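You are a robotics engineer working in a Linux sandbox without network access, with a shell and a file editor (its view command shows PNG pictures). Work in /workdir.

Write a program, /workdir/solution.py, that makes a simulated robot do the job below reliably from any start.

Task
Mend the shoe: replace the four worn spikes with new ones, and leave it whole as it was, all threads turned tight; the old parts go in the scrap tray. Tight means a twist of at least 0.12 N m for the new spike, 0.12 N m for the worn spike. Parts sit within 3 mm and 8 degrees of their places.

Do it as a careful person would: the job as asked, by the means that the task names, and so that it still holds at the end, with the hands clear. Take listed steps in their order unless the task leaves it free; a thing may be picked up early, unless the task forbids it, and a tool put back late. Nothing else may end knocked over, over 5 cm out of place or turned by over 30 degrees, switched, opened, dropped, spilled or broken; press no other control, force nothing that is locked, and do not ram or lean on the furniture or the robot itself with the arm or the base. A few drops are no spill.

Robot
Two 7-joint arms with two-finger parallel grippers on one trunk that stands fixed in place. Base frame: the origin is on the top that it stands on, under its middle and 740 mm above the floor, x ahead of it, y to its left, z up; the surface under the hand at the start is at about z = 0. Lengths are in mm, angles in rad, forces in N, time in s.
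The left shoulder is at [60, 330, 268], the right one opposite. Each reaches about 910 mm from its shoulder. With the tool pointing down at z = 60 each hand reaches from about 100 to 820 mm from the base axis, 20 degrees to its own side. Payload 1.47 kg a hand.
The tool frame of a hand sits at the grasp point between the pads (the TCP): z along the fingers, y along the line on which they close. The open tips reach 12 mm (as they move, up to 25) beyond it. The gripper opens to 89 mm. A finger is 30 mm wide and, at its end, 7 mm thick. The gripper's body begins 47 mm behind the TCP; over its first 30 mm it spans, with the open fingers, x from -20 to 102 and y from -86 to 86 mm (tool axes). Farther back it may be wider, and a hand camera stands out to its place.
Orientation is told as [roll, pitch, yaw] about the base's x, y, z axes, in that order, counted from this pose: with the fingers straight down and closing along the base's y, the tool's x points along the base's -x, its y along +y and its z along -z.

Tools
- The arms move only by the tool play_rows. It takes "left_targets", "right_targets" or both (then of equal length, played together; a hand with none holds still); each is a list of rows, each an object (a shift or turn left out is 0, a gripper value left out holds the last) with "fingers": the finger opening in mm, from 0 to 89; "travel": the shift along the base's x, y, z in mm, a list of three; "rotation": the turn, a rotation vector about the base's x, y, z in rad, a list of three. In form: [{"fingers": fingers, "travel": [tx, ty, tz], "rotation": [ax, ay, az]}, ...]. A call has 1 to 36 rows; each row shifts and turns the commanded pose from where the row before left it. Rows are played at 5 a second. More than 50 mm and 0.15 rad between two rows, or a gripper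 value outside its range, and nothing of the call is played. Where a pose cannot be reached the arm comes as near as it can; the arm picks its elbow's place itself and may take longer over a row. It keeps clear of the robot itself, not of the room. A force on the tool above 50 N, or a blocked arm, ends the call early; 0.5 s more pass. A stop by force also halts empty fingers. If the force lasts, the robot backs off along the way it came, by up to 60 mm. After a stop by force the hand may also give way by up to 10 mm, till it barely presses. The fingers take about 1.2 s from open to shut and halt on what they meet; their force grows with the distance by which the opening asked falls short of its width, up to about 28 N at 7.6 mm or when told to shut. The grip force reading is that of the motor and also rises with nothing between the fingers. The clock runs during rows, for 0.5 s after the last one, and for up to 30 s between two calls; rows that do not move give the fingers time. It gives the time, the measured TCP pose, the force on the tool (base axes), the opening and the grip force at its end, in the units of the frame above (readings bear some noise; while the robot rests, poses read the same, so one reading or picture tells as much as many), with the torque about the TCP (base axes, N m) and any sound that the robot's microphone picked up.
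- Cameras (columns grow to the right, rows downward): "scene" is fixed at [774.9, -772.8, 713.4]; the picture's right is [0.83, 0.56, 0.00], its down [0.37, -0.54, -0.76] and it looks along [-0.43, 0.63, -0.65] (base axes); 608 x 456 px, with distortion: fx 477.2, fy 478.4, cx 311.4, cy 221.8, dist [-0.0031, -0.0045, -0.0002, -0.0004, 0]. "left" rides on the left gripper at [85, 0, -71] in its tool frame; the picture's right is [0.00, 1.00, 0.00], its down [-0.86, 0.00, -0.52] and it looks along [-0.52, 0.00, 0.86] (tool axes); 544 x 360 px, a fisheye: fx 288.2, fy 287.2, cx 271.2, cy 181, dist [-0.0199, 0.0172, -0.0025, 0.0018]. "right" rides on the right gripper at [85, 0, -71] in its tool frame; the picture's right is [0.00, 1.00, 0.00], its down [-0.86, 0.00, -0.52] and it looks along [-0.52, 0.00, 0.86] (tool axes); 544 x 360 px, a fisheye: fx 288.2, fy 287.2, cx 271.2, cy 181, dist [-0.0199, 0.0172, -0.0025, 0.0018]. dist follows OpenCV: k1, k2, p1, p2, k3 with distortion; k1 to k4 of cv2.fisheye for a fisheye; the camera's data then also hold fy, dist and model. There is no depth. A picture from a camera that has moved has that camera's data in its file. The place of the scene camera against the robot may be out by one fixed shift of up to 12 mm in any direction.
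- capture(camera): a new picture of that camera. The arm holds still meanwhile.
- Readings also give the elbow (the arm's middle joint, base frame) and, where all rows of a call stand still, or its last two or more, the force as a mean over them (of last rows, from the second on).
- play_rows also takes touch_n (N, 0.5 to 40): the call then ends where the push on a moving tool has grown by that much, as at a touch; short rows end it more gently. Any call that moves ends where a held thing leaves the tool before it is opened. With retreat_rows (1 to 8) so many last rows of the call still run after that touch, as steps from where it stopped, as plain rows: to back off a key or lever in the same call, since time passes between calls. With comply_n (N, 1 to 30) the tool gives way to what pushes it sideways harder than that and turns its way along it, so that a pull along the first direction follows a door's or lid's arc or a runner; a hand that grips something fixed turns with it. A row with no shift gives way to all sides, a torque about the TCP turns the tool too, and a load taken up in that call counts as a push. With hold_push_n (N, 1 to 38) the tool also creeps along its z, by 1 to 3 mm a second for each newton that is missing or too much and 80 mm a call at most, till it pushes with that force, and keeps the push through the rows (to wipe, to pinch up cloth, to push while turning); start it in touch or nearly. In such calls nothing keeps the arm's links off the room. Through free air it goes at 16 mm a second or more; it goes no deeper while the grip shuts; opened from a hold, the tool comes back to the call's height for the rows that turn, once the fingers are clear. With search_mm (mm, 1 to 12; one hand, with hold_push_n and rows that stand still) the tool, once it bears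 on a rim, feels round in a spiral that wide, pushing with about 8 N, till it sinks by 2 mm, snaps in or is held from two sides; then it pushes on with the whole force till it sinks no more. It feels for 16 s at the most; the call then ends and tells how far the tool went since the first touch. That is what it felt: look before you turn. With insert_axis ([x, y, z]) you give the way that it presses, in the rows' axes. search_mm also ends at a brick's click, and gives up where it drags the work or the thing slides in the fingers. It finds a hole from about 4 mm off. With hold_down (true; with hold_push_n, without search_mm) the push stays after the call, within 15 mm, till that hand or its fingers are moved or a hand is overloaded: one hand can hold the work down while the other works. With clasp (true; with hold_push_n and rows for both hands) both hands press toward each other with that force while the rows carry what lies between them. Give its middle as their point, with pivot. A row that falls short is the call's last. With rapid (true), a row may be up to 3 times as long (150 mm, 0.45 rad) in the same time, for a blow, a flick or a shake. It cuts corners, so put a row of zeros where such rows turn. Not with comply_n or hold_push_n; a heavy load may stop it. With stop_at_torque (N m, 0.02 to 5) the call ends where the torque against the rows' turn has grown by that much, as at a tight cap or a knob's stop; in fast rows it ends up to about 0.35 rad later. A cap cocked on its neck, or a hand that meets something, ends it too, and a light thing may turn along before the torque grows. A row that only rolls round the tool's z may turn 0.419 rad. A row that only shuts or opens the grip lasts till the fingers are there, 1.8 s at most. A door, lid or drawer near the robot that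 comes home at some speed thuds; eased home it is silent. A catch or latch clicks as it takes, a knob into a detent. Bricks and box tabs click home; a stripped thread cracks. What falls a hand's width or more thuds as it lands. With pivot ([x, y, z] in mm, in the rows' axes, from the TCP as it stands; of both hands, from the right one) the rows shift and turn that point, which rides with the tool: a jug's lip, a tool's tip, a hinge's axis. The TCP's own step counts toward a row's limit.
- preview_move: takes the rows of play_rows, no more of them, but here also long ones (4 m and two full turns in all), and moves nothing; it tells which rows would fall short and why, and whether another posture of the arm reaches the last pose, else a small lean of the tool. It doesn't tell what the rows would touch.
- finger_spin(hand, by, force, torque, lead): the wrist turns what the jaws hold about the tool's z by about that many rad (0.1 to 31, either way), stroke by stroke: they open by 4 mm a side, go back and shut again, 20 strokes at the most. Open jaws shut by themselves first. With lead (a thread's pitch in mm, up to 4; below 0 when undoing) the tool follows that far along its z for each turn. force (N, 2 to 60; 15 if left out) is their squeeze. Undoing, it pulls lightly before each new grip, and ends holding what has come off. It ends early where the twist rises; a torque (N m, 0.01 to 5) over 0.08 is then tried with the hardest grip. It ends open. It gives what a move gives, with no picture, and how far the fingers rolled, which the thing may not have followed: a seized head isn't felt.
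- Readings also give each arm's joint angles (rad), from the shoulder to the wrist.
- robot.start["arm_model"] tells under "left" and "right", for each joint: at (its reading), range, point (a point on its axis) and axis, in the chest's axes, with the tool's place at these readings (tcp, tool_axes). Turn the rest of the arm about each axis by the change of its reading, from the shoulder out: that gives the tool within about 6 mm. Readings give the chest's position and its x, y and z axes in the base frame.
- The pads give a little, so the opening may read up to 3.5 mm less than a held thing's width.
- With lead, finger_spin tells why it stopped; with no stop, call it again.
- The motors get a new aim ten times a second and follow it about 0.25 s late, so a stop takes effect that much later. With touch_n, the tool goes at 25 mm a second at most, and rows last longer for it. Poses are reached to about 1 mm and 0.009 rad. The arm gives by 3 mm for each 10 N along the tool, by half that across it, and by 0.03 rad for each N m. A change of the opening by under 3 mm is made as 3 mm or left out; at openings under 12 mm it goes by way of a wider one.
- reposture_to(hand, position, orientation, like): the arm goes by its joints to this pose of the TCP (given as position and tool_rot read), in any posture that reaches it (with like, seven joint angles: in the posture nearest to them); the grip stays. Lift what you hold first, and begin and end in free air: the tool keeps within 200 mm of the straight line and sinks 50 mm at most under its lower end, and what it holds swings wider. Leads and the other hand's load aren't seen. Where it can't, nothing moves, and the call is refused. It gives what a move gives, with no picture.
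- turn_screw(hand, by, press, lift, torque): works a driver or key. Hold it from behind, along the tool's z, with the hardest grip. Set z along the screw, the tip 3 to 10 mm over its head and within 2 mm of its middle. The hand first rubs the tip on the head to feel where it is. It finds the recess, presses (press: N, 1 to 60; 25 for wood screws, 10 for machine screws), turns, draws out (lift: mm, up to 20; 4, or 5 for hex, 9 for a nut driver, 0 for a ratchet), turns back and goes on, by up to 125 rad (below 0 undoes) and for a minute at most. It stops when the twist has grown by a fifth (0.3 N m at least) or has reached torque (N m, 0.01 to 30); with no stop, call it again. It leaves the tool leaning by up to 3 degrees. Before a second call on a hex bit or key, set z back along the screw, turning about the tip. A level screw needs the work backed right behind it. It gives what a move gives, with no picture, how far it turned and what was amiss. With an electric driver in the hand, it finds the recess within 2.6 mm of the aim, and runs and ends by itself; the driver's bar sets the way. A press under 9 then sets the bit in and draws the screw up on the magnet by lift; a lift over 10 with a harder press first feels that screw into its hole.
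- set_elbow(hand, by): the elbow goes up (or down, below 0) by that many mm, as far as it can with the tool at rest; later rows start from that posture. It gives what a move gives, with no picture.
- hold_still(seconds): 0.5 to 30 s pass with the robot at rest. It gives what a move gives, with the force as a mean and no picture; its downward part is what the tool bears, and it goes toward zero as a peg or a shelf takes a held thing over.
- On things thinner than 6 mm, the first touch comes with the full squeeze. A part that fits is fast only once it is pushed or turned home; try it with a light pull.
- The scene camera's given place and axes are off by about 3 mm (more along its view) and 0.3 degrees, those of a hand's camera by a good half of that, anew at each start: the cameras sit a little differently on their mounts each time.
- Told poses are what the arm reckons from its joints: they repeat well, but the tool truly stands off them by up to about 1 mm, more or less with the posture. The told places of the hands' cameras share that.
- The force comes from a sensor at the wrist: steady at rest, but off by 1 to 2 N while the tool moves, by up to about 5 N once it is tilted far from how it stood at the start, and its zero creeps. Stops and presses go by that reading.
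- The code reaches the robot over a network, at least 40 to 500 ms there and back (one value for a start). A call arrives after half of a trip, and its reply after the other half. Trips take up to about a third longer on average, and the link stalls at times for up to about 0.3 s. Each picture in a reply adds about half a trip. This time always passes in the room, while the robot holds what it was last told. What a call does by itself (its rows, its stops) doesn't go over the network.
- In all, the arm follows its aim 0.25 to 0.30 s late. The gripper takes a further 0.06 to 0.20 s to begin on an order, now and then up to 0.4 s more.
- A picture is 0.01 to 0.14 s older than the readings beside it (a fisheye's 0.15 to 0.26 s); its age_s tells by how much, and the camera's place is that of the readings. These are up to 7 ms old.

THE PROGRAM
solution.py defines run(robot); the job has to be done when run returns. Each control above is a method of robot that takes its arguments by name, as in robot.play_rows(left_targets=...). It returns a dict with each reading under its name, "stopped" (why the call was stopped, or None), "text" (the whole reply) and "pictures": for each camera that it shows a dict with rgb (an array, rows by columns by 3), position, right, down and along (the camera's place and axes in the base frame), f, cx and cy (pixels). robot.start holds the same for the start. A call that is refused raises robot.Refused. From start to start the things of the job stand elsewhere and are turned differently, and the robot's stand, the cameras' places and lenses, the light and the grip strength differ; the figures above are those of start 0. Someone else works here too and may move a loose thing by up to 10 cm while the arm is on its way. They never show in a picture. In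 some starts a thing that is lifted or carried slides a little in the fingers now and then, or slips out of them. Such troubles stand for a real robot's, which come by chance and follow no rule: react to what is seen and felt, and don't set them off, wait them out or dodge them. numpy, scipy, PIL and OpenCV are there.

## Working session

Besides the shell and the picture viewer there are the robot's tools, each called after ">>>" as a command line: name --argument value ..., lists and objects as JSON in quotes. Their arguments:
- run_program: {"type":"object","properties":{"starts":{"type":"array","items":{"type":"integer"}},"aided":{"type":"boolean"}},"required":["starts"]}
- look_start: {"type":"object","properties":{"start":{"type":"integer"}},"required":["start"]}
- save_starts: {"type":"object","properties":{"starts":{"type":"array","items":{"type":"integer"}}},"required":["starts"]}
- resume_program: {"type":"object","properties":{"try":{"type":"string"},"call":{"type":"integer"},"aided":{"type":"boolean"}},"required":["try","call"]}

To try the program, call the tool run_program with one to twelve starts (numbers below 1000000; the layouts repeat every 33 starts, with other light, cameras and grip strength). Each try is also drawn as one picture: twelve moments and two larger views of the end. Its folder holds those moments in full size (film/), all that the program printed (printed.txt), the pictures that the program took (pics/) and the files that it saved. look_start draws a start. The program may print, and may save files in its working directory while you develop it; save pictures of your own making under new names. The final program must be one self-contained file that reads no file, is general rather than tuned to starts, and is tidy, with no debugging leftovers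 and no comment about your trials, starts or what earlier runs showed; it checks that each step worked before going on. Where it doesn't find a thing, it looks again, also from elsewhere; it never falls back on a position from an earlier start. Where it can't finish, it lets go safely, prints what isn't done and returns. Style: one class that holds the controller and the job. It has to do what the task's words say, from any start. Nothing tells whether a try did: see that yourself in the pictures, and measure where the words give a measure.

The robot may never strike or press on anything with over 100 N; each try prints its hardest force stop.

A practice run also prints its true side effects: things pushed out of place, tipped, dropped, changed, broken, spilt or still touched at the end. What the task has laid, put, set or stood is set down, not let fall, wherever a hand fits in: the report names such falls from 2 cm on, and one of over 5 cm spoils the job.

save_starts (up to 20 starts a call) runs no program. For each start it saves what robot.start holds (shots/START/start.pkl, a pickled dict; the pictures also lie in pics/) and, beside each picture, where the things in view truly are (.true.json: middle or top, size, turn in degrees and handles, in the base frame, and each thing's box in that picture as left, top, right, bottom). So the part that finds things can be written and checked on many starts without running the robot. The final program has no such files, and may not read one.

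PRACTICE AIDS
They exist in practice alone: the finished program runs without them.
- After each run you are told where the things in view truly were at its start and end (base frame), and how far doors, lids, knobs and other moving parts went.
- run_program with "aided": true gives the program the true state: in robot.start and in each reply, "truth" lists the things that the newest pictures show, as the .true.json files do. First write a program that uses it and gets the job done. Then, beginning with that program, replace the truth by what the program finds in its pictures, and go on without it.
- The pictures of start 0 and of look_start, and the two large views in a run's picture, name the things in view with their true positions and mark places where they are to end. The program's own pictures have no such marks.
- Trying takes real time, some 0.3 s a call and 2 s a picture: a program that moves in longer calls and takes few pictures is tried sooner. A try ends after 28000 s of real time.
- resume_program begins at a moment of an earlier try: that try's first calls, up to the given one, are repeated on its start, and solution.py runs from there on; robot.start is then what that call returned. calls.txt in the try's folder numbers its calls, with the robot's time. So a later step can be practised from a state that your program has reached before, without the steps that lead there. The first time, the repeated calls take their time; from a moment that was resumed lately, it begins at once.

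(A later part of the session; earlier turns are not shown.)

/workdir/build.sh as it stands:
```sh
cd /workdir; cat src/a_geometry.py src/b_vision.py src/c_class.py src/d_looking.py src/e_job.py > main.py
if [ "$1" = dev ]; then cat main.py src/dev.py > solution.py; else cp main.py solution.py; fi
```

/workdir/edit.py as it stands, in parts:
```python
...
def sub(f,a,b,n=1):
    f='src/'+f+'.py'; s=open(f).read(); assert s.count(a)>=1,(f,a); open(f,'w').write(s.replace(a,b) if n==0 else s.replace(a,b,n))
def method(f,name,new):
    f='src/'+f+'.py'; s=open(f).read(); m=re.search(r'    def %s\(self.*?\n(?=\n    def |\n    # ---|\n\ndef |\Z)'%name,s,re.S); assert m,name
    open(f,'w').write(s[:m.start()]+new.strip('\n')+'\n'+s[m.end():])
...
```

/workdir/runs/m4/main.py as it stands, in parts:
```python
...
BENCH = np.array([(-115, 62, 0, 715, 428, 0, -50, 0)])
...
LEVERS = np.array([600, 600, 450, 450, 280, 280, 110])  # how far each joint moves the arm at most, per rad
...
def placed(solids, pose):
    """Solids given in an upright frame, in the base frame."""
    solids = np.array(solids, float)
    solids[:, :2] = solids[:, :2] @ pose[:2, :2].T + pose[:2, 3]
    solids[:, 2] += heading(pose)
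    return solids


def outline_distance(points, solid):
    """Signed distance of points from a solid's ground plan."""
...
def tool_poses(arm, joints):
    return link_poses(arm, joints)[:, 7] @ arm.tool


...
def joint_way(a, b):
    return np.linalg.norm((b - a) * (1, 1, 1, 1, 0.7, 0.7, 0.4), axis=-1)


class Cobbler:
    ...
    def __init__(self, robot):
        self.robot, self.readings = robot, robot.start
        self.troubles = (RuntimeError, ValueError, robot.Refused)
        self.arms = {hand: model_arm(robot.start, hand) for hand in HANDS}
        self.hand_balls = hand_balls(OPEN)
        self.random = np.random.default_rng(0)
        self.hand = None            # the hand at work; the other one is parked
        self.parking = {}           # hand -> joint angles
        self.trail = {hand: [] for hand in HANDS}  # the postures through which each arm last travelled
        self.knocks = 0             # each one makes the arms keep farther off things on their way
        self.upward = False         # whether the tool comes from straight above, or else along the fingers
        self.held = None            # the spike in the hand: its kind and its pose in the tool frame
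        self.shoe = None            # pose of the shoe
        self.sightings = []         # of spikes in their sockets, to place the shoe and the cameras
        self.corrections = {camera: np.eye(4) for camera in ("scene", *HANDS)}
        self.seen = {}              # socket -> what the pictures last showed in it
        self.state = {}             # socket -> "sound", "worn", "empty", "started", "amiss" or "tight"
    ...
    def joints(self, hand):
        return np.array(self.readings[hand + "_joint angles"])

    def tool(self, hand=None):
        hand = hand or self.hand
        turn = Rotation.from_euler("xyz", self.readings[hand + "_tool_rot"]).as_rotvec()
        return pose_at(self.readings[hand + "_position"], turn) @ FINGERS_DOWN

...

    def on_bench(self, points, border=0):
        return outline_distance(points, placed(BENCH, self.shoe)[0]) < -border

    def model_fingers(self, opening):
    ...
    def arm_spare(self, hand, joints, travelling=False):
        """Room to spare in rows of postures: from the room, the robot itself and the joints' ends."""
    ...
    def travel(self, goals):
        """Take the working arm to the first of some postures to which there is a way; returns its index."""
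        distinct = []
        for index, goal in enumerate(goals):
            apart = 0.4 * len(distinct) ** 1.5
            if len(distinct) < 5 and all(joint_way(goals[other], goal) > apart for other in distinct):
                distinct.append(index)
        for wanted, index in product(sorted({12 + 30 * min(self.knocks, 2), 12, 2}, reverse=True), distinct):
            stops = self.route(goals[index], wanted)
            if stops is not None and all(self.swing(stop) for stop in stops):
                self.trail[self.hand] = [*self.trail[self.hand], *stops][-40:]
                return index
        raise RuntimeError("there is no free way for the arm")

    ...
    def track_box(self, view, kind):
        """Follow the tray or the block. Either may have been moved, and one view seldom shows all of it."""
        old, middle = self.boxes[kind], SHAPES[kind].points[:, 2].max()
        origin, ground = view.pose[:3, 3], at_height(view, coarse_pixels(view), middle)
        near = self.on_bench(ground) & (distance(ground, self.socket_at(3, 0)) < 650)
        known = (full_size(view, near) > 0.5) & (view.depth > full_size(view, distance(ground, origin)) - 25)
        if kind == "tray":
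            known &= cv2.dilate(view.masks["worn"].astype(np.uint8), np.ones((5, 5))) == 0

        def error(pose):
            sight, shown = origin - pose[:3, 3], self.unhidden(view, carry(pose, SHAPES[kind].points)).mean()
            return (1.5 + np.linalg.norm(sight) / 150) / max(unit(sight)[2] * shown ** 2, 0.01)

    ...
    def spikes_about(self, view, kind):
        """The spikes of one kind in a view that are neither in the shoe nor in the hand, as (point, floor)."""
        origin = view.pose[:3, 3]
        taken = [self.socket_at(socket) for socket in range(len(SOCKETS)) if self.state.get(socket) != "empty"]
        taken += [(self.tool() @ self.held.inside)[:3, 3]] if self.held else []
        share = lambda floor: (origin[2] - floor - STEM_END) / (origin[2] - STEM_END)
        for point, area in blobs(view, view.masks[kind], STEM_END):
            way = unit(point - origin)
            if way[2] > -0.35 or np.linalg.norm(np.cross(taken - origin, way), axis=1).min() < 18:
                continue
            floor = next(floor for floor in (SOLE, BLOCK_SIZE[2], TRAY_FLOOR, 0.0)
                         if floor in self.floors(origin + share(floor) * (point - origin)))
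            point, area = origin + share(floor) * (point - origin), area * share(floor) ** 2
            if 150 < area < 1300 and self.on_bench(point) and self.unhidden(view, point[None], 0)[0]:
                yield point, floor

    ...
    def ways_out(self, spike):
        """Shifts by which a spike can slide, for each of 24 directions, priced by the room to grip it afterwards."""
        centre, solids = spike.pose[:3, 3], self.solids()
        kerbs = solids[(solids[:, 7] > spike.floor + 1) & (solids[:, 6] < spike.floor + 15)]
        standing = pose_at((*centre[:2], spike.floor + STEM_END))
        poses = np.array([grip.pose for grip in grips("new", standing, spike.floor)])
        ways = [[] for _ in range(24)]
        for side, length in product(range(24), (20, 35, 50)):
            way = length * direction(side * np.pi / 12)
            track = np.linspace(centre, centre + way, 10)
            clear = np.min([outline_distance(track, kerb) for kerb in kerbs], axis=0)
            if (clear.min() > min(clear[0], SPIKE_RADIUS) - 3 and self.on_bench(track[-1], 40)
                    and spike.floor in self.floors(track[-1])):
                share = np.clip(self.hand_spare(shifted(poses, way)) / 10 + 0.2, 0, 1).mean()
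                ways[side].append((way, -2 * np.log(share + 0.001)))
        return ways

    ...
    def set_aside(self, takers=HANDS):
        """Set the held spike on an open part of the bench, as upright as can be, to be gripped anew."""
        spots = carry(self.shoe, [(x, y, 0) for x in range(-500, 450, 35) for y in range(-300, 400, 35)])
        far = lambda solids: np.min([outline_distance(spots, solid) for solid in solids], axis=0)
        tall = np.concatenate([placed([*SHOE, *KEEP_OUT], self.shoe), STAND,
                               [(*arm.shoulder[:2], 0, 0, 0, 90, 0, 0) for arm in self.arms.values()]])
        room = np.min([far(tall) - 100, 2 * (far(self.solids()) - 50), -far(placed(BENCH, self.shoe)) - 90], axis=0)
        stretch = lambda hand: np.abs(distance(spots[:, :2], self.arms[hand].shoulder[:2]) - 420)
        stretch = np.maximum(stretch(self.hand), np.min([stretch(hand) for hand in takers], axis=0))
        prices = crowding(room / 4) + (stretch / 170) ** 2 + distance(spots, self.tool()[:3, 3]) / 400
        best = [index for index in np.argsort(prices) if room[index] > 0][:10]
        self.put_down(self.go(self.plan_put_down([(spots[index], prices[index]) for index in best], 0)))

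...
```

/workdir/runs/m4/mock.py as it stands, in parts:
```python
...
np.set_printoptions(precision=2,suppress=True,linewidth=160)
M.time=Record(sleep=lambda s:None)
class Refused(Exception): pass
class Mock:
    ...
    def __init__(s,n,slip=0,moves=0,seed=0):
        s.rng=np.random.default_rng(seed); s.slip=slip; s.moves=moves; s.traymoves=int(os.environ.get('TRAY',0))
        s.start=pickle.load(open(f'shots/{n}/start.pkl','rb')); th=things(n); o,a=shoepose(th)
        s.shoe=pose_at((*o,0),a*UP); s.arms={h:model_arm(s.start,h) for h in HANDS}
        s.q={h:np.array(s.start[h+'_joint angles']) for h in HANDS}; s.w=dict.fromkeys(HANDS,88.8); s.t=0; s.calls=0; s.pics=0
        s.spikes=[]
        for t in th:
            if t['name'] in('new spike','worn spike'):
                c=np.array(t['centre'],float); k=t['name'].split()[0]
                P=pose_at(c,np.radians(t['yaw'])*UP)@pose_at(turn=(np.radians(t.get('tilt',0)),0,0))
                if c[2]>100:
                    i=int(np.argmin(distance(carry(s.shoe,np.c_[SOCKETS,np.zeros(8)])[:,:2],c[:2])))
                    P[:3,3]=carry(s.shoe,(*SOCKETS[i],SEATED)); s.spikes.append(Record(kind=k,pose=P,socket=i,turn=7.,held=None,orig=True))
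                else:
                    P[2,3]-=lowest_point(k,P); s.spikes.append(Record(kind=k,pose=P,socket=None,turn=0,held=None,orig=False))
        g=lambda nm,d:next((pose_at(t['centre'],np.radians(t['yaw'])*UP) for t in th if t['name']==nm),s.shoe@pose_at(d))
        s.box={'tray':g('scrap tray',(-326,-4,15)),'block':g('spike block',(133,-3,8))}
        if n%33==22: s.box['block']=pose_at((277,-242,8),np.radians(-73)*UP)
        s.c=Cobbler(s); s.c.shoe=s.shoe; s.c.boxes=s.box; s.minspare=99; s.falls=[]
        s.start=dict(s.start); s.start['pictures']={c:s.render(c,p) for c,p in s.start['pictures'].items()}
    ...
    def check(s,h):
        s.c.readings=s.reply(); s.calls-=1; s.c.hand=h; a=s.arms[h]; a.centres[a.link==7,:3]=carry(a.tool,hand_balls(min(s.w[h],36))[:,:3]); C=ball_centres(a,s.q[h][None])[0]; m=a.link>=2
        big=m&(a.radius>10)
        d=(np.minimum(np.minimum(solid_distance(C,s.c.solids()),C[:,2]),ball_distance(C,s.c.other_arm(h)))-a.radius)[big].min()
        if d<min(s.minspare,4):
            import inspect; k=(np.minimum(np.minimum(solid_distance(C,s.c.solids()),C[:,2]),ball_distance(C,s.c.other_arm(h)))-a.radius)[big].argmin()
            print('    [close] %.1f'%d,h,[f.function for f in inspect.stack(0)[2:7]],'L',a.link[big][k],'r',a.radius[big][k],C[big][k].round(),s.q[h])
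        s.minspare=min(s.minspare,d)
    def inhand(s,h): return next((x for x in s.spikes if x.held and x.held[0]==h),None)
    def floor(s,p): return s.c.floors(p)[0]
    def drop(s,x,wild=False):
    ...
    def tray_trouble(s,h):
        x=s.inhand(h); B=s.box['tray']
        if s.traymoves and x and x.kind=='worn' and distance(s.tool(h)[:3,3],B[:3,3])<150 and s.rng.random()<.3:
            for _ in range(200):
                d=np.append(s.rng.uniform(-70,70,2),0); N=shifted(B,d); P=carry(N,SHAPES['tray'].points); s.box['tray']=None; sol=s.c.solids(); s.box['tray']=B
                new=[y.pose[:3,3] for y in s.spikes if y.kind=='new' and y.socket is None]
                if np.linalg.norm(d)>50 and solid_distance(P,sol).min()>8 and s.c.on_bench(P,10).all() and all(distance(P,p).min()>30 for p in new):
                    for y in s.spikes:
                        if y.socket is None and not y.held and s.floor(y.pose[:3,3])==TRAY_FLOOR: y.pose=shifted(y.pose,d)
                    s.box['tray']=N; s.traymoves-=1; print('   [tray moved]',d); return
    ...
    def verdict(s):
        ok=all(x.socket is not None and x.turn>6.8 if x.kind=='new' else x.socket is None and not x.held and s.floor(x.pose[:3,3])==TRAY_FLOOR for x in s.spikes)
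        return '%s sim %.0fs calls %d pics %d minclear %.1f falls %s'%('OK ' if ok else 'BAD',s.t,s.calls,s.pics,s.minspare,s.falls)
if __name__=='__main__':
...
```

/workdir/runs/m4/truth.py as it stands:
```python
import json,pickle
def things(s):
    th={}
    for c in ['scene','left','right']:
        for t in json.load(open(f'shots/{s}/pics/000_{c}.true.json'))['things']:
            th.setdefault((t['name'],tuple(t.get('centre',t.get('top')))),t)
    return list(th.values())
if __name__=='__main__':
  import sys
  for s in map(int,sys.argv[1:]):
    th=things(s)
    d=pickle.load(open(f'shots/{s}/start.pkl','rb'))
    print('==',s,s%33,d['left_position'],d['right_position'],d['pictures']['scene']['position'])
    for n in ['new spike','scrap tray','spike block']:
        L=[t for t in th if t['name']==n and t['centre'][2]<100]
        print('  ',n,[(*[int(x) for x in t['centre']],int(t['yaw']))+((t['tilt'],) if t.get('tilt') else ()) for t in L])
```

```bash
cd /workdir; python - <<'EOF'
from edit import *
method(C,'route','''
    def route(self, goal, wanted, low):
        """Postures through which the working arm gets to the goal with the wanted room to spare, or None.

        Trees of free moves grow from both ends till they meet; near a tight end less room will do.
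        With low, the tool stays low over the bench, where a spike that slips out can be found again.
        """
        hand, arm = self.hand, self.arms[self.hand]
        effort = 1 if wanted > 5 else 3

        def spare(postures):
            room = self.arm_spare(hand, postures, True)
            if low:
                places = tool_poses(arm, postures)[:, :3, 3]
                room = np.min([room, 350 - places[:, 2], self.within_bench(places) - 50], axis=0)
            return room

        ends = np.array([self.joints(hand), goal])
        at_ends = spare(ends) - 2

        def advance(a, b):
            """b if the move is free, else the last roomy posture on the way."""
            way = np.linspace(a, b, int(np.abs(b - a) @ LEVERS / 25) + 2)
            needed = np.minimum(wanted, (at_ends + 0.06 * np.abs(way[:, None] - ends) @ LEVERS).min(1))
            best = a
            for part in np.array_split(np.arange(len(way)), len(way) // 24 + 1):
                for index, surplus in zip(part, spare(way[part]) - needed[part]):
                    if surplus < 0:
                        return best
                    best = way[index] if surplus > 4 else best
            return b

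        def grow(tree, toward):
            chain = tree[np.argmin(joint_way(np.array([chain[-1] for chain in tree]), toward))]
            tree.append(chain + [advance(chain[-1], toward)])
            return tree[-1]

        def aims():
            yield goal
            for posture in self.trail[hand][::-1][:4 * effort ** 2]:
                yield from (posture, posture)
            for spread in (0.25, 0.5, 0.8, 1.2, 0.5, 1.2) * effort:
                some = ends[0] + self.random.uniform(-0.2, 1.2, (500, 1)) * (goal - ends[0])
                some = np.clip(some + self.random.normal(0, spread, some.shape), *arm.limits)
                yield from some[spare(some) > wanted + 8][:50]

        trees = [[ends[0]]], [[ends[1]]]
        for turn, aim in enumerate(aims()):
            one = grow(trees[turn % 2], aim)
            other = grow(trees[1 - turn % 2], one[-1])
            if other[-1] is one[-1]:
                chain, stops = other + one[::-1] if turn % 2 else one + other[::-1], []
                while len(chain) > 1:
                    skip = next(k for k in range(len(chain) - 1, 0, -1)
                                if k == 1 or advance(chain[0], chain[k]) is chain[k])
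                    chain = chain[skip:]
                    stops.append(chain[0])
                return stops
        return None
''')
sub(C,'''        for wanted, index in product(sorted({12 + 30 * min(self.knocks, 2), 12, 2}, reverse=True), distinct):
            stops = self.route(goals[index], wanted)
''','''        rooms = sorted({12 + 30 * min(self.knocks, 2), 12, 2}, reverse=True)
        for low, wanted, index in product((True, False) if self.held else (False,), rooms, distinct):
            stops = self.route(goals[index], wanted, low)
''')
sub(C,"self.trail[self.hand] = [*self.trail[self.hand], *stops][-40:]","self.trail[self.hand] += stops")
sub(C,'''    def on_bench(self, points, border=0):
        return outline_distance(points, placed(BENCH, self.shoe)[0]) < -border
''','''    def within_bench(self, points):
        """How far points lie inside the bench's edge."""
        return -outline_distance(points, placed(BENCH, self.shoe)[0])
''')
sub(C,"# the postures through which each arm last travelled","# the postures through which each arm has travelled")
sub(D,"near = self.on_bench(ground) & (","near = (self.within_bench(ground) > 0) & (")
sub(D,"and self.on_bench(point) and","and self.within_bench(point) > 0 and")
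sub(E,"and self.on_bench(track[-1], 40)","and self.within_bench(track[-1]) > 40")
sub(E,"-far(placed(BENCH, self.shoe)) - 90]","self.within_bench(spots) - 90]")
s=open('mock.py').read()
s=s.replace("s.c.on_bench(P,10).all()","(s.c.within_bench(P)>10).all()")
s=s.replace("        s.minspare=min(s.minspare,d)\n","        s.minspare=min(s.minspare,d)\n        if s.inhand(h): p=s.tool(h)[:3,3]; s.top=max(s.top,p[2]); s.edge=min(s.edge,s.c.within_bench(p))\n")
s=s.replace("s.minspare=99;","s.minspare=99; s.top=0; s.edge=999;")
s=s.replace("minclear %.1f falls %s'%('OK ' if ok else 'BAD',s.t,s.calls,s.pics,s.minspare,s.falls)","minclear %.1f top %.0f edge %.0f falls %s'%('OK ' if ok else 'BAD',s.t,s.calls,s.pics,s.minspare,s.top,s.edge,s.falls)")
s=s.replace("M.time=Record(sleep=lambda s:None)","M.time=Record(sleep=lambda s:None,process_time=time.process_time)")
open('mock.py','w').write(s)
EOF
grep -n on_bench src/*.py; sh build.sh; cat > mock2.sh <<'EOF'
# mock2.sh : all 33 layouts on two cores -> mock_c.txt, mock_d.txt
cd /workdir; pkill -f mock.py; export OMP_NUM_THREADS=1; cp main.py mock.py cam.py truth.py m/; cd m
nohup python mock.py $(seq 0 2 32) > ../mock_c.txt 2>&1 &
nohup python mock.py $(seq 1 2 32) > ../mock_d.txt 2>&1 &
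EOF
sh mock2.sh; sleep 560; cat mock_c.txt mock_d.txt | cut -c1-150
```

```text
0 OK  sim 678s calls 350 pics 39 minclear 16.8 top 330 edge 117 falls [] cpu 45s
2 OK  sim 702s calls 357 pics 41 minclear 16.8 top 307 edge 110 falls [] cpu 47s
4 OK  sim 666s calls 341 pics 37 minclear 15.8 top 331 edge 176 falls [] cpu 49s
6 OK  sim 705s calls 364 pics 42 minclear 16.1 top 324 edge 149 falls [] cpu 47s
8 OK  sim 778s calls 396 pics 41 minclear 8.2 top 333 edge 77 falls [] cpu 81s
10 OK  sim 716s calls 366 pics 42 minclear 8.6 top 309 edge 205 falls [] cpu 59s
12 OK  sim 633s calls 324 pics 34 minclear 10.1 top 315 edge 227 falls [] cpu 49s
14 OK  sim 652s calls 337 pics 36 minclear 14.5 top 319 edge 176 falls [] cpu 59s
16 OK  sim 622s calls 323 pics 33 minclear 16.7 top 333 edge 261 falls [] cpu 53s
18 OK  sim 665s calls 341 pics 36 minclear 20.8 top 315 edge 207 falls [] cpu 47s
1 OK  sim 696s calls 353 pics 38 minclear 13.3 top 304 edge 129 falls [] cpu 48s
3 OK  sim 626s calls 327 pics 34 minclear 11.8 top 288 edge 279 falls [] cpu 43s
5 OK  sim 682s calls 351 pics 39 minclear 9.5 top 285 edge 194 falls [] cpu 42s
7 OK  sim 771s calls 382 pics 43 minclear 11.7 top 333 edge 103 falls [] cpu 71s
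9 OK  sim 626s calls 322 pics 33 minclear 12.3 top 294 edge 259 falls [] cpu 43s
11 OK  sim 727s calls 368 pics 41 minclear 10.0 top 330 edge 204 falls [] cpu 58s
13 OK  sim 692s calls 349 pics 39 minclear 8.6 top 403 edge 246 falls [] cpu 49s
15 OK  sim 773s calls 389 pics 48 minclear 8.9 top 323 edge 145 falls [] cpu 71s
17 OK  sim 640s calls 328 pics 33 minclear 15.5 top 310 edge 184 falls [] cpu 50s
19 OK  sim 711s calls 366 pics 40 minclear 12.1 top 285 edge 126 falls [] cpu 73s
```

```bash
cd /workdir; tail -n 40 mock_c.txt mock_d.txt | cut -c1-200; ps aux | grep mock | head; awk 'length>120' solution.py | wc -l; wc solution.py
```

```text
==> mock_c.txt <==
0 OK  sim 678s calls 350 pics 39 minclear 16.8 top 330 edge 117 falls [] cpu 45s
2 OK  sim 702s calls 357 pics 41 minclear 16.8 top 307 edge 110 falls [] cpu 47s
4 OK  sim 666s calls 341 pics 37 minclear 15.8 top 331 edge 176 falls [] cpu 49s
6 OK  sim 705s calls 364 pics 42 minclear 16.1 top 324 edge 149 falls [] cpu 47s
8 OK  sim 778s calls 396 pics 41 minclear 8.2 top 333 edge 77 falls [] cpu 81s
10 OK  sim 716s calls 366 pics 42 minclear 8.6 top 309 edge 205 falls [] cpu 59s
12 OK  sim 633s calls 324 pics 34 minclear 10.1 top 315 edge 227 falls [] cpu 49s
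14 OK  sim 652s calls 337 pics 36 minclear 14.5 top 319 edge 176 falls [] cpu 59s
16 OK  sim 622s calls 323 pics 33 minclear 16.7 top 333 edge 261 falls [] cpu 53s
18 OK  sim 665s calls 341 pics 36 minclear 20.8 top 315 edge 207 falls [] cpu 47s

==> mock_d.txt <==
1 OK  sim 696s calls 353 pics 38 minclear 13.3 top 304 edge 129 falls [] cpu 48s
3 OK  sim 626s calls 327 pics 34 minclear 11.8 top 288 edge 279 falls [] cpu 43s
5 OK  sim 682s calls 351 pics 39 minclear 9.5 top 285 edge 194 falls [] cpu 42s
7 OK  sim 771s calls 382 pics 43 minclear 11.7 top 333 edge 103 falls [] cpu 71s
9 OK  sim 626s calls 322 pics 33 minclear 12.3 top 294 edge 259 falls [] cpu 43s
11 OK  sim 727s calls 368 pics 41 minclear 10.0 top 330 edge 204 falls [] cpu 58s
13 OK  sim 692s calls 349 pics 39 minclear 8.6 top 403 edge 246 falls [] cpu 49s
15 OK  sim 773s calls 389 pics 48 minclear 8.9 top 323 edge 145 falls [] cpu 71s
17 OK  sim 640s calls 328 pics 33 minclear 15.5 top 310 edge 184 falls [] cpu 50s
19 OK  sim 711s calls 366 pics 40 minclear 12.1 top 285 edge 126 falls [] cpu 73s
agent     9951  0.0  0.0   4320  2676 ?        S    13:06   0:00 grep mock
0
 1717 11199 92976 solution.py
```

```bash
cd /workdir; tail -n 40 mock_c.txt mock_d.txt | cut -c1-200; ps aux | grep mock | head
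```

```text
==> mock_c.txt <==
0 OK  sim 678s calls 350 pics 39 minclear 16.8 top 330 edge 117 falls [] cpu 45s
2 OK  sim 702s calls 357 pics 41 minclear 16.8 top 307 edge 110 falls [] cpu 47s
4 OK  sim 666s calls 341 pics 37 minclear 15.8 top 331 edge 176 falls [] cpu 49s
6 OK  sim 705s calls 364 pics 42 minclear 16.1 top 324 edge 149 falls [] cpu 47s
8 OK  sim 778s calls 396 pics 41 minclear 8.2 top 333 edge 77 falls [] cpu 81s
10 OK  sim 716s calls 366 pics 42 minclear 8.6 top 309 edge 205 falls [] cpu 59s
12 OK  sim 633s calls 324 pics 34 minclear 10.1 top 315 edge 227 falls [] cpu 49s
14 OK  sim 652s calls 337 pics 36 minclear 14.5 top 319 edge 176 falls [] cpu 59s
16 OK  sim 622s calls 323 pics 33 minclear 16.7 top 333 edge 261 falls [] cpu 53s
18 OK  sim 665s calls 341 pics 36 minclear 20.8 top 315 edge 207 falls [] cpu 47s
20 OK  sim 794s calls 402 pics 52 minclear 16.7 top 313 edge -346 falls [] cpu 118s
22 OK  sim 962s calls 479 pics 55 minclear 8.5 top 310 edge 170 falls [] cpu 202s
       That failed: there is no free way for the arm.
24 OK  sim 711s calls 363 pics 42 minclear 16.8 top 300 edge 106 falls [] cpu 46s
26 OK  sim 808s calls 402 pics 43 minclear 8.6 top 330 edge 151 falls [] cpu 61s
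28 OK  sim 669s calls 345 pics 37 minclear 16.0 top 334 edge 238 falls [] cpu 44s
30 OK  sim 718s calls 362 pics 42 minclear 16.1 top 251 edge 137 falls [] cpu 44s
32 OK  sim 622s calls 324 pics 35 minclear 9.2 top 322 edge 301 falls [] cpu 43s

==> mock_d.txt <==
1 OK  sim 696s calls 353 pics 38 minclear 13.3 top 304 edge 129 falls [] cpu 48s
3 OK  sim 626s calls 327 pics 34 minclear 11.8 top 288 edge 279 falls [] cpu 43s
5 OK  sim 682s calls 351 pics 39 minclear 9.5 top 285 edge 194 falls [] cpu 42s
7 OK  sim 771s calls 382 pics 43 minclear 11.7 top 333 edge 103 falls [] cpu 71s
9 OK  sim 626s calls 322 pics 33 minclear 12.3 top 294 edge 259 falls [] cpu 43s
11 OK  sim 727s calls 368 pics 41 minclear 10.0 top 330 edge 204 falls [] cpu 58s
13 OK  sim 692s calls 349 pics 39 minclear 8.6 top 403 edge 246 falls [] cpu 49s
15 OK  sim 773s calls 389 pics 48 minclear 8.9 top 323 edge 145 falls [] cpu 71s
17 OK  sim 640s calls 328 pics 33 minclear 15.5 top 310 edge 184 falls [] cpu 50s
19 OK  sim 711s calls 366 pics 40 minclear 12.1 top 285 edge 126 falls [] cpu 73s
21 OK  sim 690s calls 347 pics 35 minclear 12.5 top 241 edge 73 falls [] cpu 77s
23 OK  sim 680s calls 353 pics 36 minclear 12.9 top 324 edge 179 falls [] cpu 62s
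25 OK  sim 741s calls 367 pics 42 minclear 12.8 top 334 edge 224 falls [] cpu 62s
27 OK  sim 686s calls 351 pics 37 minclear 13.0 top 329 edge 202 falls [] cpu 49s
29 OK  sim 661s calls 344 pics 36 minclear 16.8 top 323 edge 69 falls [] cpu 43s
31 OK  sim 672s calls 343 pics 40 minclear 11.8 top 330 edge 161 falls [] cpu 44s
agent    10072  0.0  0.0   4320  2640 ?        S    13:38   0:00 grep mock
```

```bash
cd /workdir; sed -n 1,330p solution.py
```

```text
"""Replace the worn spikes of a shoe that stands sole up on a cobbler's last.

Lengths are in mm and angles in rad. A pose is a 4 x 4 matrix in the robot's base frame unless
its name says otherwise. A step that goes wrong raises RuntimeError; the job then backs off,
looks again and takes up whatever is left to do.
"""
import time
from collections import Counter
from functools import partial
from itertools import combinations, permutations, product
from types import SimpleNamespace as Record

import cv2
import numpy as np
from scipy.optimize import least_squares
from scipy.spatial.transform import Rotation

HANDS = ("left", "right")
UP = np.array([0.0, 0.0, 1.0])
FINGERS_DOWN = np.diag([-1.0, 1.0, -1.0, 1.0])

# The shoe, in its own frame: the origin is on the bench under the heel socket, x points to the heel.
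SOCKETS = np.array([(0, 0), (-50, -25.9), (-50, 25), (-150, -31.1), (-150, 25.2), (-201.8, -34.9),
                    (-201.9, 24.2), (-247.9, -6.8)])
SOLE = 139.0            # height of the treads and of the sockets' mouths
SEATED = 141.0          # height of the middle of a spike that is screwed home
# Solids are upright rounded boxes: x, y, angle, half length, half width, rounding, bottom, top.
SHOE = np.array([(x, y, 0, 0, 0, radius, bottom, SOLE) for x, y, radius, bottom in (
    (-238, -6, 32, 95), (-215, -6, 43, 82), (-185, -4, 51, 70), (-160, -3, 52, 58), (-130, -2, 51, 45),
    (-100, -2, 48, 28), (-70, -1, 46, 10), (-42, -1, 43, 10), (-15, -1, 42, 20))])
FOOT_PLATE = np.array([(-43, 0, 0, 45, 45, 8, 0, 10)])
BENCH = np.array([(-115, 62, 0, 715, 428, 0, -50, 0)])
KEEP_OUT = np.array([(0, 975, 0, 2000, 500, 0, 0, 2000), (1085, 0, 0, 500, 2000, 0, 0, 2000),
                     (-655, 435, 0, 185, 65, 10, 0, 90), (440, 400, 0, 0, 0, 90, 0, 80),
                     (-1450, 0, 0, 500, 2000, 0, 0, 200)])
UNFINISHED = {"worn": "still holds a worn spike", "empty": "is empty", "started": "holds a spike that isn't tight",
              "amiss": "holds a spike that sits badly"}

# The loose things. A spike's frame sits in the middle of its disc, z points from stem to prongs.
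TRAY_SIZE, TRAY_FLOOR = (160, 120, 30), 4.0
BLOCK_SIZE = (120, 110, 16)
SPIKE_RADIUS, STEM_END = 12.5, 7.0
PRONG_TOP = {"new": 7.5, "worn": 5.0}
ROUND_ABOUT = np.array([(0, 0, 0), (13, 0, 0), (-13, 0, 0), (0, 13, 0), (0, -13, 0)])

# Turning and gripping.
PITCH = 3.0             # of the thread
STROKE = 2 * np.pi / 3  # one turn of the wrist; two prongs on, so that the pads meet the same faces
SNUG, TIGHT = 0.10, 0.19  # N m; the job asks for 0.12
LEAST_TURN = 4.5        # a spike that gets tight sooner sits crooked in its thread
OPEN = 36.0             # finger opening round a spike
TIP = 25.0              # how far the fingertips reach beyond the TCP when they hold a spike
BITE = 2.5              # how far they reach beyond the middle of the disc
HOVER = 60.0
WARY = 10.0             # N; a push that ends any move in a narrow place
TIPPED = 0.445          # how far a spike leans when it rests on its stem and its rim
PITCHES = np.radians([0, 10, -10, 20, -20, 28, -28, 35, -35, 42, 50, 57])

# The robot: capsules (link, end, end, radius) of the right arm from its shoulder with all joints at
# zero, balls (x, y, z, radius, margin) of the hand in the tool frame, and the stand between the arms.
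ARM_CAPSULES = (
    (0, (0, 0, -235), (0, 0, -120), 48), (0, (-45, 0, -240), (-80, 0, -240), 23),
    (1, (0, 0, -85), (0, 0, -20), 47), (1, (0, -10, 0), (0, 30, 0), 52),
    (2, (0, 75, 0), (0, 75, 105), 52), (2, (0, 38, 108), (0, 0, 110), 50), (2, (0, 0, 150), (0, 0, 200), 47),
    (3, (17, 0, 227), (40, 0, 262), 46), (3, (52, -15, 293), (52, 15, 293), 47),
    (4, (52, -65, 293), (-20, -65, 365), 47), (4, (-22, -32, 367), (-25, 0, 370), 45),
    (4, (-25, 0, 405), (-25, 0, 480), 42), (5, (-25, -18, 510), (-25, -55, 570), 42),
    (5, (-25, -55, 602), (-25, -55, 635), 42), (6, (-25, 0, 635), (-101, 0, 625), 46),
    (6, (-101, 0, 657), (-101, 0, 720), 43))
FINGER_BALLS = np.array([(x, side * y, z, radius, margin) for side in (1, -1) for xs, y, z, radius, margin in (
    ((-11.5, 0, 11.5), 3.5, 20.5, 3.5, 1), ((-11.5, 0, 11.5), 5, 9, 5, 2), ((-7, 7), 5, -5, 9, 3),
    ((0,), 12, -25, 16, 6), ((0,), 28, -38, 12, 6), ((0,), 41, -44, 11, 6)) for x in xs])
GRIPPER_BALLS = np.array([(x, y, z, radius, 6) for x, ys, z, radius in (
    (-10, (-22, 0, 22), -56, 12), (18, (-22, 0, 22), -56, 12), (2, (-35, 35), -60, 17), (3, (-25, 25), -82, 27),
    (2, (-14, 14), -108, 31), (0, (0,), -135, 37), (0, (0,), -162, 37), (0, (-46, 46), -160, 12),
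    (-38, (0,), -92, 19), (-38, (0,), -108, 19), (-48, (-8, 8), -84, 10),
    (87, (0,), -80, 21), (66, (0,), -93, 10), (48, (0,), -104, 10)) for y in ys])
LINK_MARGIN = 14.0
LEVERS = np.array([600, 600, 450, 450, 280, 280, 110])  # how far each joint moves the arm at most, per rad
STAND = np.array([(0, 0, 0, 0, 0, 46, 0, 72), (-24, 0, 0, 76, 15, 20, 68, 106)])
MAST = np.array([(max(-160, (95 - z) / 4), 0, z, 22) for z in range(110, 790, 22)] + [(-125, 0, 825, 110)])
LENS = np.array([85.0, 0.0, -71.0])


# ---------------------------------------------------------------------------------------------- geometry

def pose_at(position=(0, 0, 0), turn=(0, 0, 0)):
    """The pose with this position and this rotation vector."""
    pose = np.eye(4)
    pose[:3, :3] = Rotation.from_rotvec(turn).as_matrix()
    pose[:3, 3] = position
    return pose


def tool_pose(position, yaw, pitch=0.0, roll=0.0):
    """Fingers down, then leant about the closing line (positive lifts the camera) and across it."""
    return pose_at(position, yaw * UP) @ pose_at(turn=(roll, pitch, 0)) @ FINGERS_DOWN


def shifted(pose, shift):
    return pose_at(shift) @ pose


def drawn_back(poses, distance, upward):
    """Poses drawn back along the fingers or, where upward holds, straight up."""
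    poses = np.array(poses)
    poses[..., :3, 3] += distance * np.where(np.asarray(upward)[..., None], UP, -poses[..., :3, 2])
    return poses


def rolled(pose, angle):
    """A tool that points down, turned anticlockwise as seen from above."""
    return pose @ pose_at(turn=-angle * UP)


def carry(pose, points):
    return np.asarray(points, float) @ pose[:3, :3].T + pose[:3, 3]


def unit(vectors):
    return vectors / np.linalg.norm(vectors, axis=-1, keepdims=True)


def distance(a, b):
    return np.linalg.norm(np.asarray(a) - b, axis=-1)


def wrapped(angle):
    return (angle + np.pi) % (2 * np.pi) - np.pi


def direction(angle):
    return np.array([np.cos(angle), np.sin(angle), 0])


def heading(pose):
    return np.arctan2(pose[1, 0], pose[0, 0])


def tilt(pose):
    return np.arccos(np.clip(pose[2, 2], -1, 1))


def difference(goal, pose):
    """Shift and rotation vector, in base axes, from poses to goals."""
    turn = goal[..., :3, :3] @ np.swapaxes(pose[..., :3, :3], -1, -2)
    return goal[..., :3, 3] - pose[..., :3, 3], Rotation.from_matrix(turn).as_rotvec()


def placed(solids, pose):
    """Solids given in an upright frame, in the base frame."""
    solids = np.array(solids, float)
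    solids[:, :2] = solids[:, :2] @ pose[:2, :2].T + pose[:2, 3]
    solids[:, 2] += heading(pose)
    return solids


def outline_distance(points, solid):
    """Signed distance of points from a solid's ground plan."""
    x, y, angle, length, width, rounding = map(float, solid[:6])
    cos, sin = float(np.cos(angle)), float(np.sin(angle))
    dx, dy = points[..., 0] - x, points[..., 1] - y
    u, v = np.abs(cos * dx + sin * dy) - length, np.abs(cos * dy - sin * dx) - width
    return np.sqrt(np.maximum(u, 0) ** 2 + np.maximum(v, 0) ** 2) + np.minimum(np.maximum(u, v), 0) - rounding


def solid_distance(points, solids):
    """Signed distance of points from the nearest solid; only meant for the first 120 mm."""
    flat = np.asarray(points, np.float32).reshape(-1, 3)
    nearest = np.full(len(flat), 120, np.float32)
    for top in set(solids[:, 7]):
        low = np.flatnonzero(flat[:, 2] < top + 120)
        some, best = flat[low], nearest[low]
        for solid in solids[solids[:, 7] == top]:
            side = outline_distance(some, solid)
            end = np.maximum(float(solid[6]) - some[:, 2], some[:, 2] - float(top))
            outside = np.sqrt(np.maximum(side, 0) ** 2 + np.maximum(end, 0) ** 2)
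            best = np.minimum(best, outside + np.minimum(np.maximum(side, end), 0))
        nearest[low] = best
    return nearest.reshape(np.shape(points)[:-1])


def ball_distance(points, balls):
    """Distance of points from the nearest of some balls (x, y, z, radius)."""
    flat, centres = np.asarray(points, np.float32).reshape(-1, 3), balls[:, :3].astype(np.float32)
    squared = (flat ** 2).sum(1)[:, None] + (centres ** 2).sum(1) - 2 * flat @ centres.T
    return (np.sqrt(np.maximum(squared, 0)) - balls[:, 3].astype(np.float32)).min(1).reshape(np.shape(points)[:-1])


# -------------------------------------------------------------------------------------------- kinematics

def hand_balls(opening):
    return np.concatenate([FINGER_BALLS + np.sign(FINGER_BALLS) * (0, opening / 2, 0, 0, 0), GRIPPER_BALLS])


def model_arm(start, hand):
    """The arm's joints as twists, and its body as balls that ride on its links."""
    told = start["arm_model"][hand]
    chest = pose_at(start["chest position"])
    chest[:3, :3] = np.transpose(start["chest axes"])
    points, axes = carry(chest, told["point"]), unit(np.array(told["axis"]) @ chest[:3, :3].T)
    twists = np.zeros((7, 4, 4))
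    twists[:, :3, :3] = np.cross(np.eye(3), axes[:, None])
    twists[:, :3, 3] = np.cross(points, axes)
    tool = pose_at(told["tcp"])
    tool[:3, :3] = np.transpose(told["tool_axes"])
    arm = Record(at=np.array(told["at"]), limits=np.transpose(told["range"]), points=points, axes=axes,
                 twists=twists, squares=twists @ twists, tool=chest @ tool, shoulder=points[0])
    from_zero = np.linalg.inv(link_poses(arm, np.zeros((1, 7)))[0])
    mirror = (1, -1 if hand == "left" else 1, 1)
    balls = [(link, *carry(from_zero[link], arm.shoulder + centre * mirror), radius, LINK_MARGIN)
             for link, a, b, radius in ARM_CAPSULES for centre in np.linspace(a, b, int(distance(a, b) / 40) + 2)]
    balls = np.array(balls + [(7, *carry(arm.tool, ball[:3]), *ball[3:]) for ball in hand_balls(OPEN)])
    arm.link, arm.radius, arm.margin = balls[:, 0].astype(int), balls[:, 4], balls[:, 5]
    arm.centres = np.c_[balls[:, 1:4], np.ones(len(balls))]
    apart = arm.link[:, None] - arm.link
    arm.pairs = np.nonzero((apart >= 3) | (apart >= 2) & (arm.link[:, None] == 7) & (arm.radius[:, None] == 21))
    # With less room than this to its shoulder, the robot swings the forearm away by itself.
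    arm.gaps = arm.radius[arm.pairs[0]] + arm.radius[arm.pairs[1]] + np.where(arm.link[arm.pairs[0]] == 7, 16, 30)
    arm.limits[:, 1] = np.clip(arm.limits[:, 1], -1.85, 1.85)  # farther down, the upper arm nears its own post
    return arm


def link_poses(arm, joints):
    """How each of the eight links is displaced, for rows of joint angles."""
    angles = (joints - arm.at)[:, :, None, None]
    steps = np.eye(4) + np.sin(angles) * arm.twists + (1 - np.cos(angles)) * arm.squares
    links = np.empty((len(joints), 8, 4, 4))
    links[:, 0] = np.eye(4)
    for joint in range(7):
        links[:, joint + 1] = links[:, joint] @ steps[:, joint]
    return links


def tool_poses(arm, joints):
    return link_poses(arm, joints)[:, 7] @ arm.tool


def ball_centres(arm, joints):
    links = link_poses(arm, joints)
    return np.concatenate([links[:, link, :3] @ arm.centres[arm.link == link].T for link in range(8)], 2).swapaxes(1, 2)


def elbow_rise(arm, joints):
    """How well the elbow points upward from the line between shoulder and wrist: 1 at best, below 0 if it hangs."""
    links = link_poses(arm, joints)
    elbow, wrist = (links[:, joint, :3] @ np.append(arm.points[joint], 1) - arm.shoulder for joint in (3, 5))
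    return unit(np.cross(np.cross(wrist, elbow), wrist))[:, 2]


def reach(arm, joints, goals, steps):
    """Least joint motion toward the goals, as the robot itself follows rows; also tells which got there."""
    lever = 200.0
    for step in range(steps + 1):
        links = link_poses(arm, joints)
        tool = links[:, 7] @ arm.tool
        shift, turn = difference(goals, tool)
        error = np.c_[shift, lever * turn]
        if step == steps:
            return joints, np.linalg.norm(error, axis=1) < 1.5
        axes = np.einsum("njab,jb->nja", links[:, :7, :3, :3], arm.axes)
        points = np.einsum("njab,jb->nja", links[:, :7, :3, :3], arm.points) + links[:, :7, :3, 3]
        rates = np.concatenate([np.cross(axes, tool[:, None, :3, 3] - points), lever * axes], 2)
        change = (rates @ np.linalg.solve(rates.swapaxes(1, 2) @ rates + 25 * np.eye(6), error[..., None]))[..., 0]
        joints = joints + change / np.maximum(1, np.abs(change).max(1, keepdims=True) / 0.5)


def seed_postures(arm, goals, present):
    """First guesses for each goal: the present posture, and the elbow up or leaning to either side."""
    toward = goals[:, :3, 3] - 200 * goals[:, :3, 2] - arm.shoulder
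    leans = ((0.7, -0.5, -0.6, -0.4), (1.4, -0.9, -1.1, -0.9), (1.5, 0.7, -1.9, 0.7), (2.2, -1.2, -1.3, -1.2))
    shapes = [(0, 0, 0, 2, 0, 1.2, 0)] + [(side * base, lean, side * upper, 2.1, side * lower, 1.3, 0)
                                          for side in (1, -1) for base, lean, upper, lower in leans]
    seeds = np.repeat([shapes], len(goals), 0)
    seeds[:, :, 0] += np.sign(arm.axes[0, 2]) * np.arctan2(toward[:, 1], toward[:, 0])[:, None]
    return np.concatenate([np.broadcast_to(present, (len(goals), 1, 7)), seeds], 1)


# ------------------------------------------------------------------------------------------------ vision

def project(view, points):
    """Pixels (column, row) of points."""
    x, y, z = np.moveaxis((np.asarray(points, float) - view.pose[:3, 3]) @ view.pose[:3, :3], -1, 0)
    k = view.dist
    if view.fisheye:
        off = np.hypot(x, y) + 1e-9
        angle = np.arctan2(off, z)
        scale = angle * np.polyval([k[3], k[2], k[1], k[0], 1], angle ** 2) / off
    else:
        z = np.maximum(z, 1)
        scale = np.polyval([k[4], k[1], k[0], 1], np.minimum((x ** 2 + y ** 2) / z ** 2, 2)) / z
    return np.stack([view.matrix[0, 2] + view.matrix[0, 0] * x * scale,
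                     view.matrix[1, 2] + view.matrix[1, 1] * y * scale], -1)


def rays(view, pixels):
    undistort = cv2.fisheye.undistortPoints if view.fisheye else cv2.undistortPoints
    flat = undistort(np.array(pixels, float).reshape(-1, 1, 2), view.matrix, view.dist).reshape(-1, 2)
    return (unit(np.c_[flat, np.ones(len(flat))]) @ view.pose[:3, :3].T).reshape(*np.shape(pixels)[:-1], 3)


def at_height(view, pixels, height):
    """Where the pixels' rays come down to a height; very far away if they don't."""
    ways, origin = rays(view, pixels), view.pose[:3, 3]
    return origin + ways * ((height - origin[2]) / np.minimum(ways[..., 2:], -1e-3))


def in_frame(view, points, border):
    pixels = project(view, points)
    return np.all((pixels >= border) & (pixels < np.array(view.size) - border), axis=-1)


def coarse_pixels(view):
    return np.stack(np.meshgrid(*(np.arange(1.5, length, 4) for length in view.size)), -1)


def full_size(view, coarse):
    return cv2.resize(coarse.astype(np.float32), view.size, interpolation=cv2.INTER_LINEAR)


def read_picture(camera, picture, correction):
    """A view: the camera's data, and masks of the colours once the bench has been made grey."""
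    told = pose_at(picture["position"])
    told[:3, :3] = np.transpose([picture["right"], picture["down"], picture["along"]])
    matrix = np.diag([picture["f"], picture.get("fy", picture["f"]), 1.0])
    matrix[:2, 2] = picture["cx"], picture["cy"]
    fisheye = picture.get("model") == "fisheye"
    view = Record(camera=camera, told=told, pose=told @ correction, matrix=matrix, fisheye=fisheye,
                  dist=np.array(picture.get("dist", np.zeros(5)), float), size=picture["rgb"].shape[1::-1])
    image = cv2.GaussianBlur(picture["rgb"].astype(np.float32) / 255, (0, 0), 0.6)
```

```bash
cd /workdir; sh build.sh; cmp main.py solution.py && echo same; grep -c "pickle\|truth" solution.py; cp -r src src_023
```

```text
same
0
```

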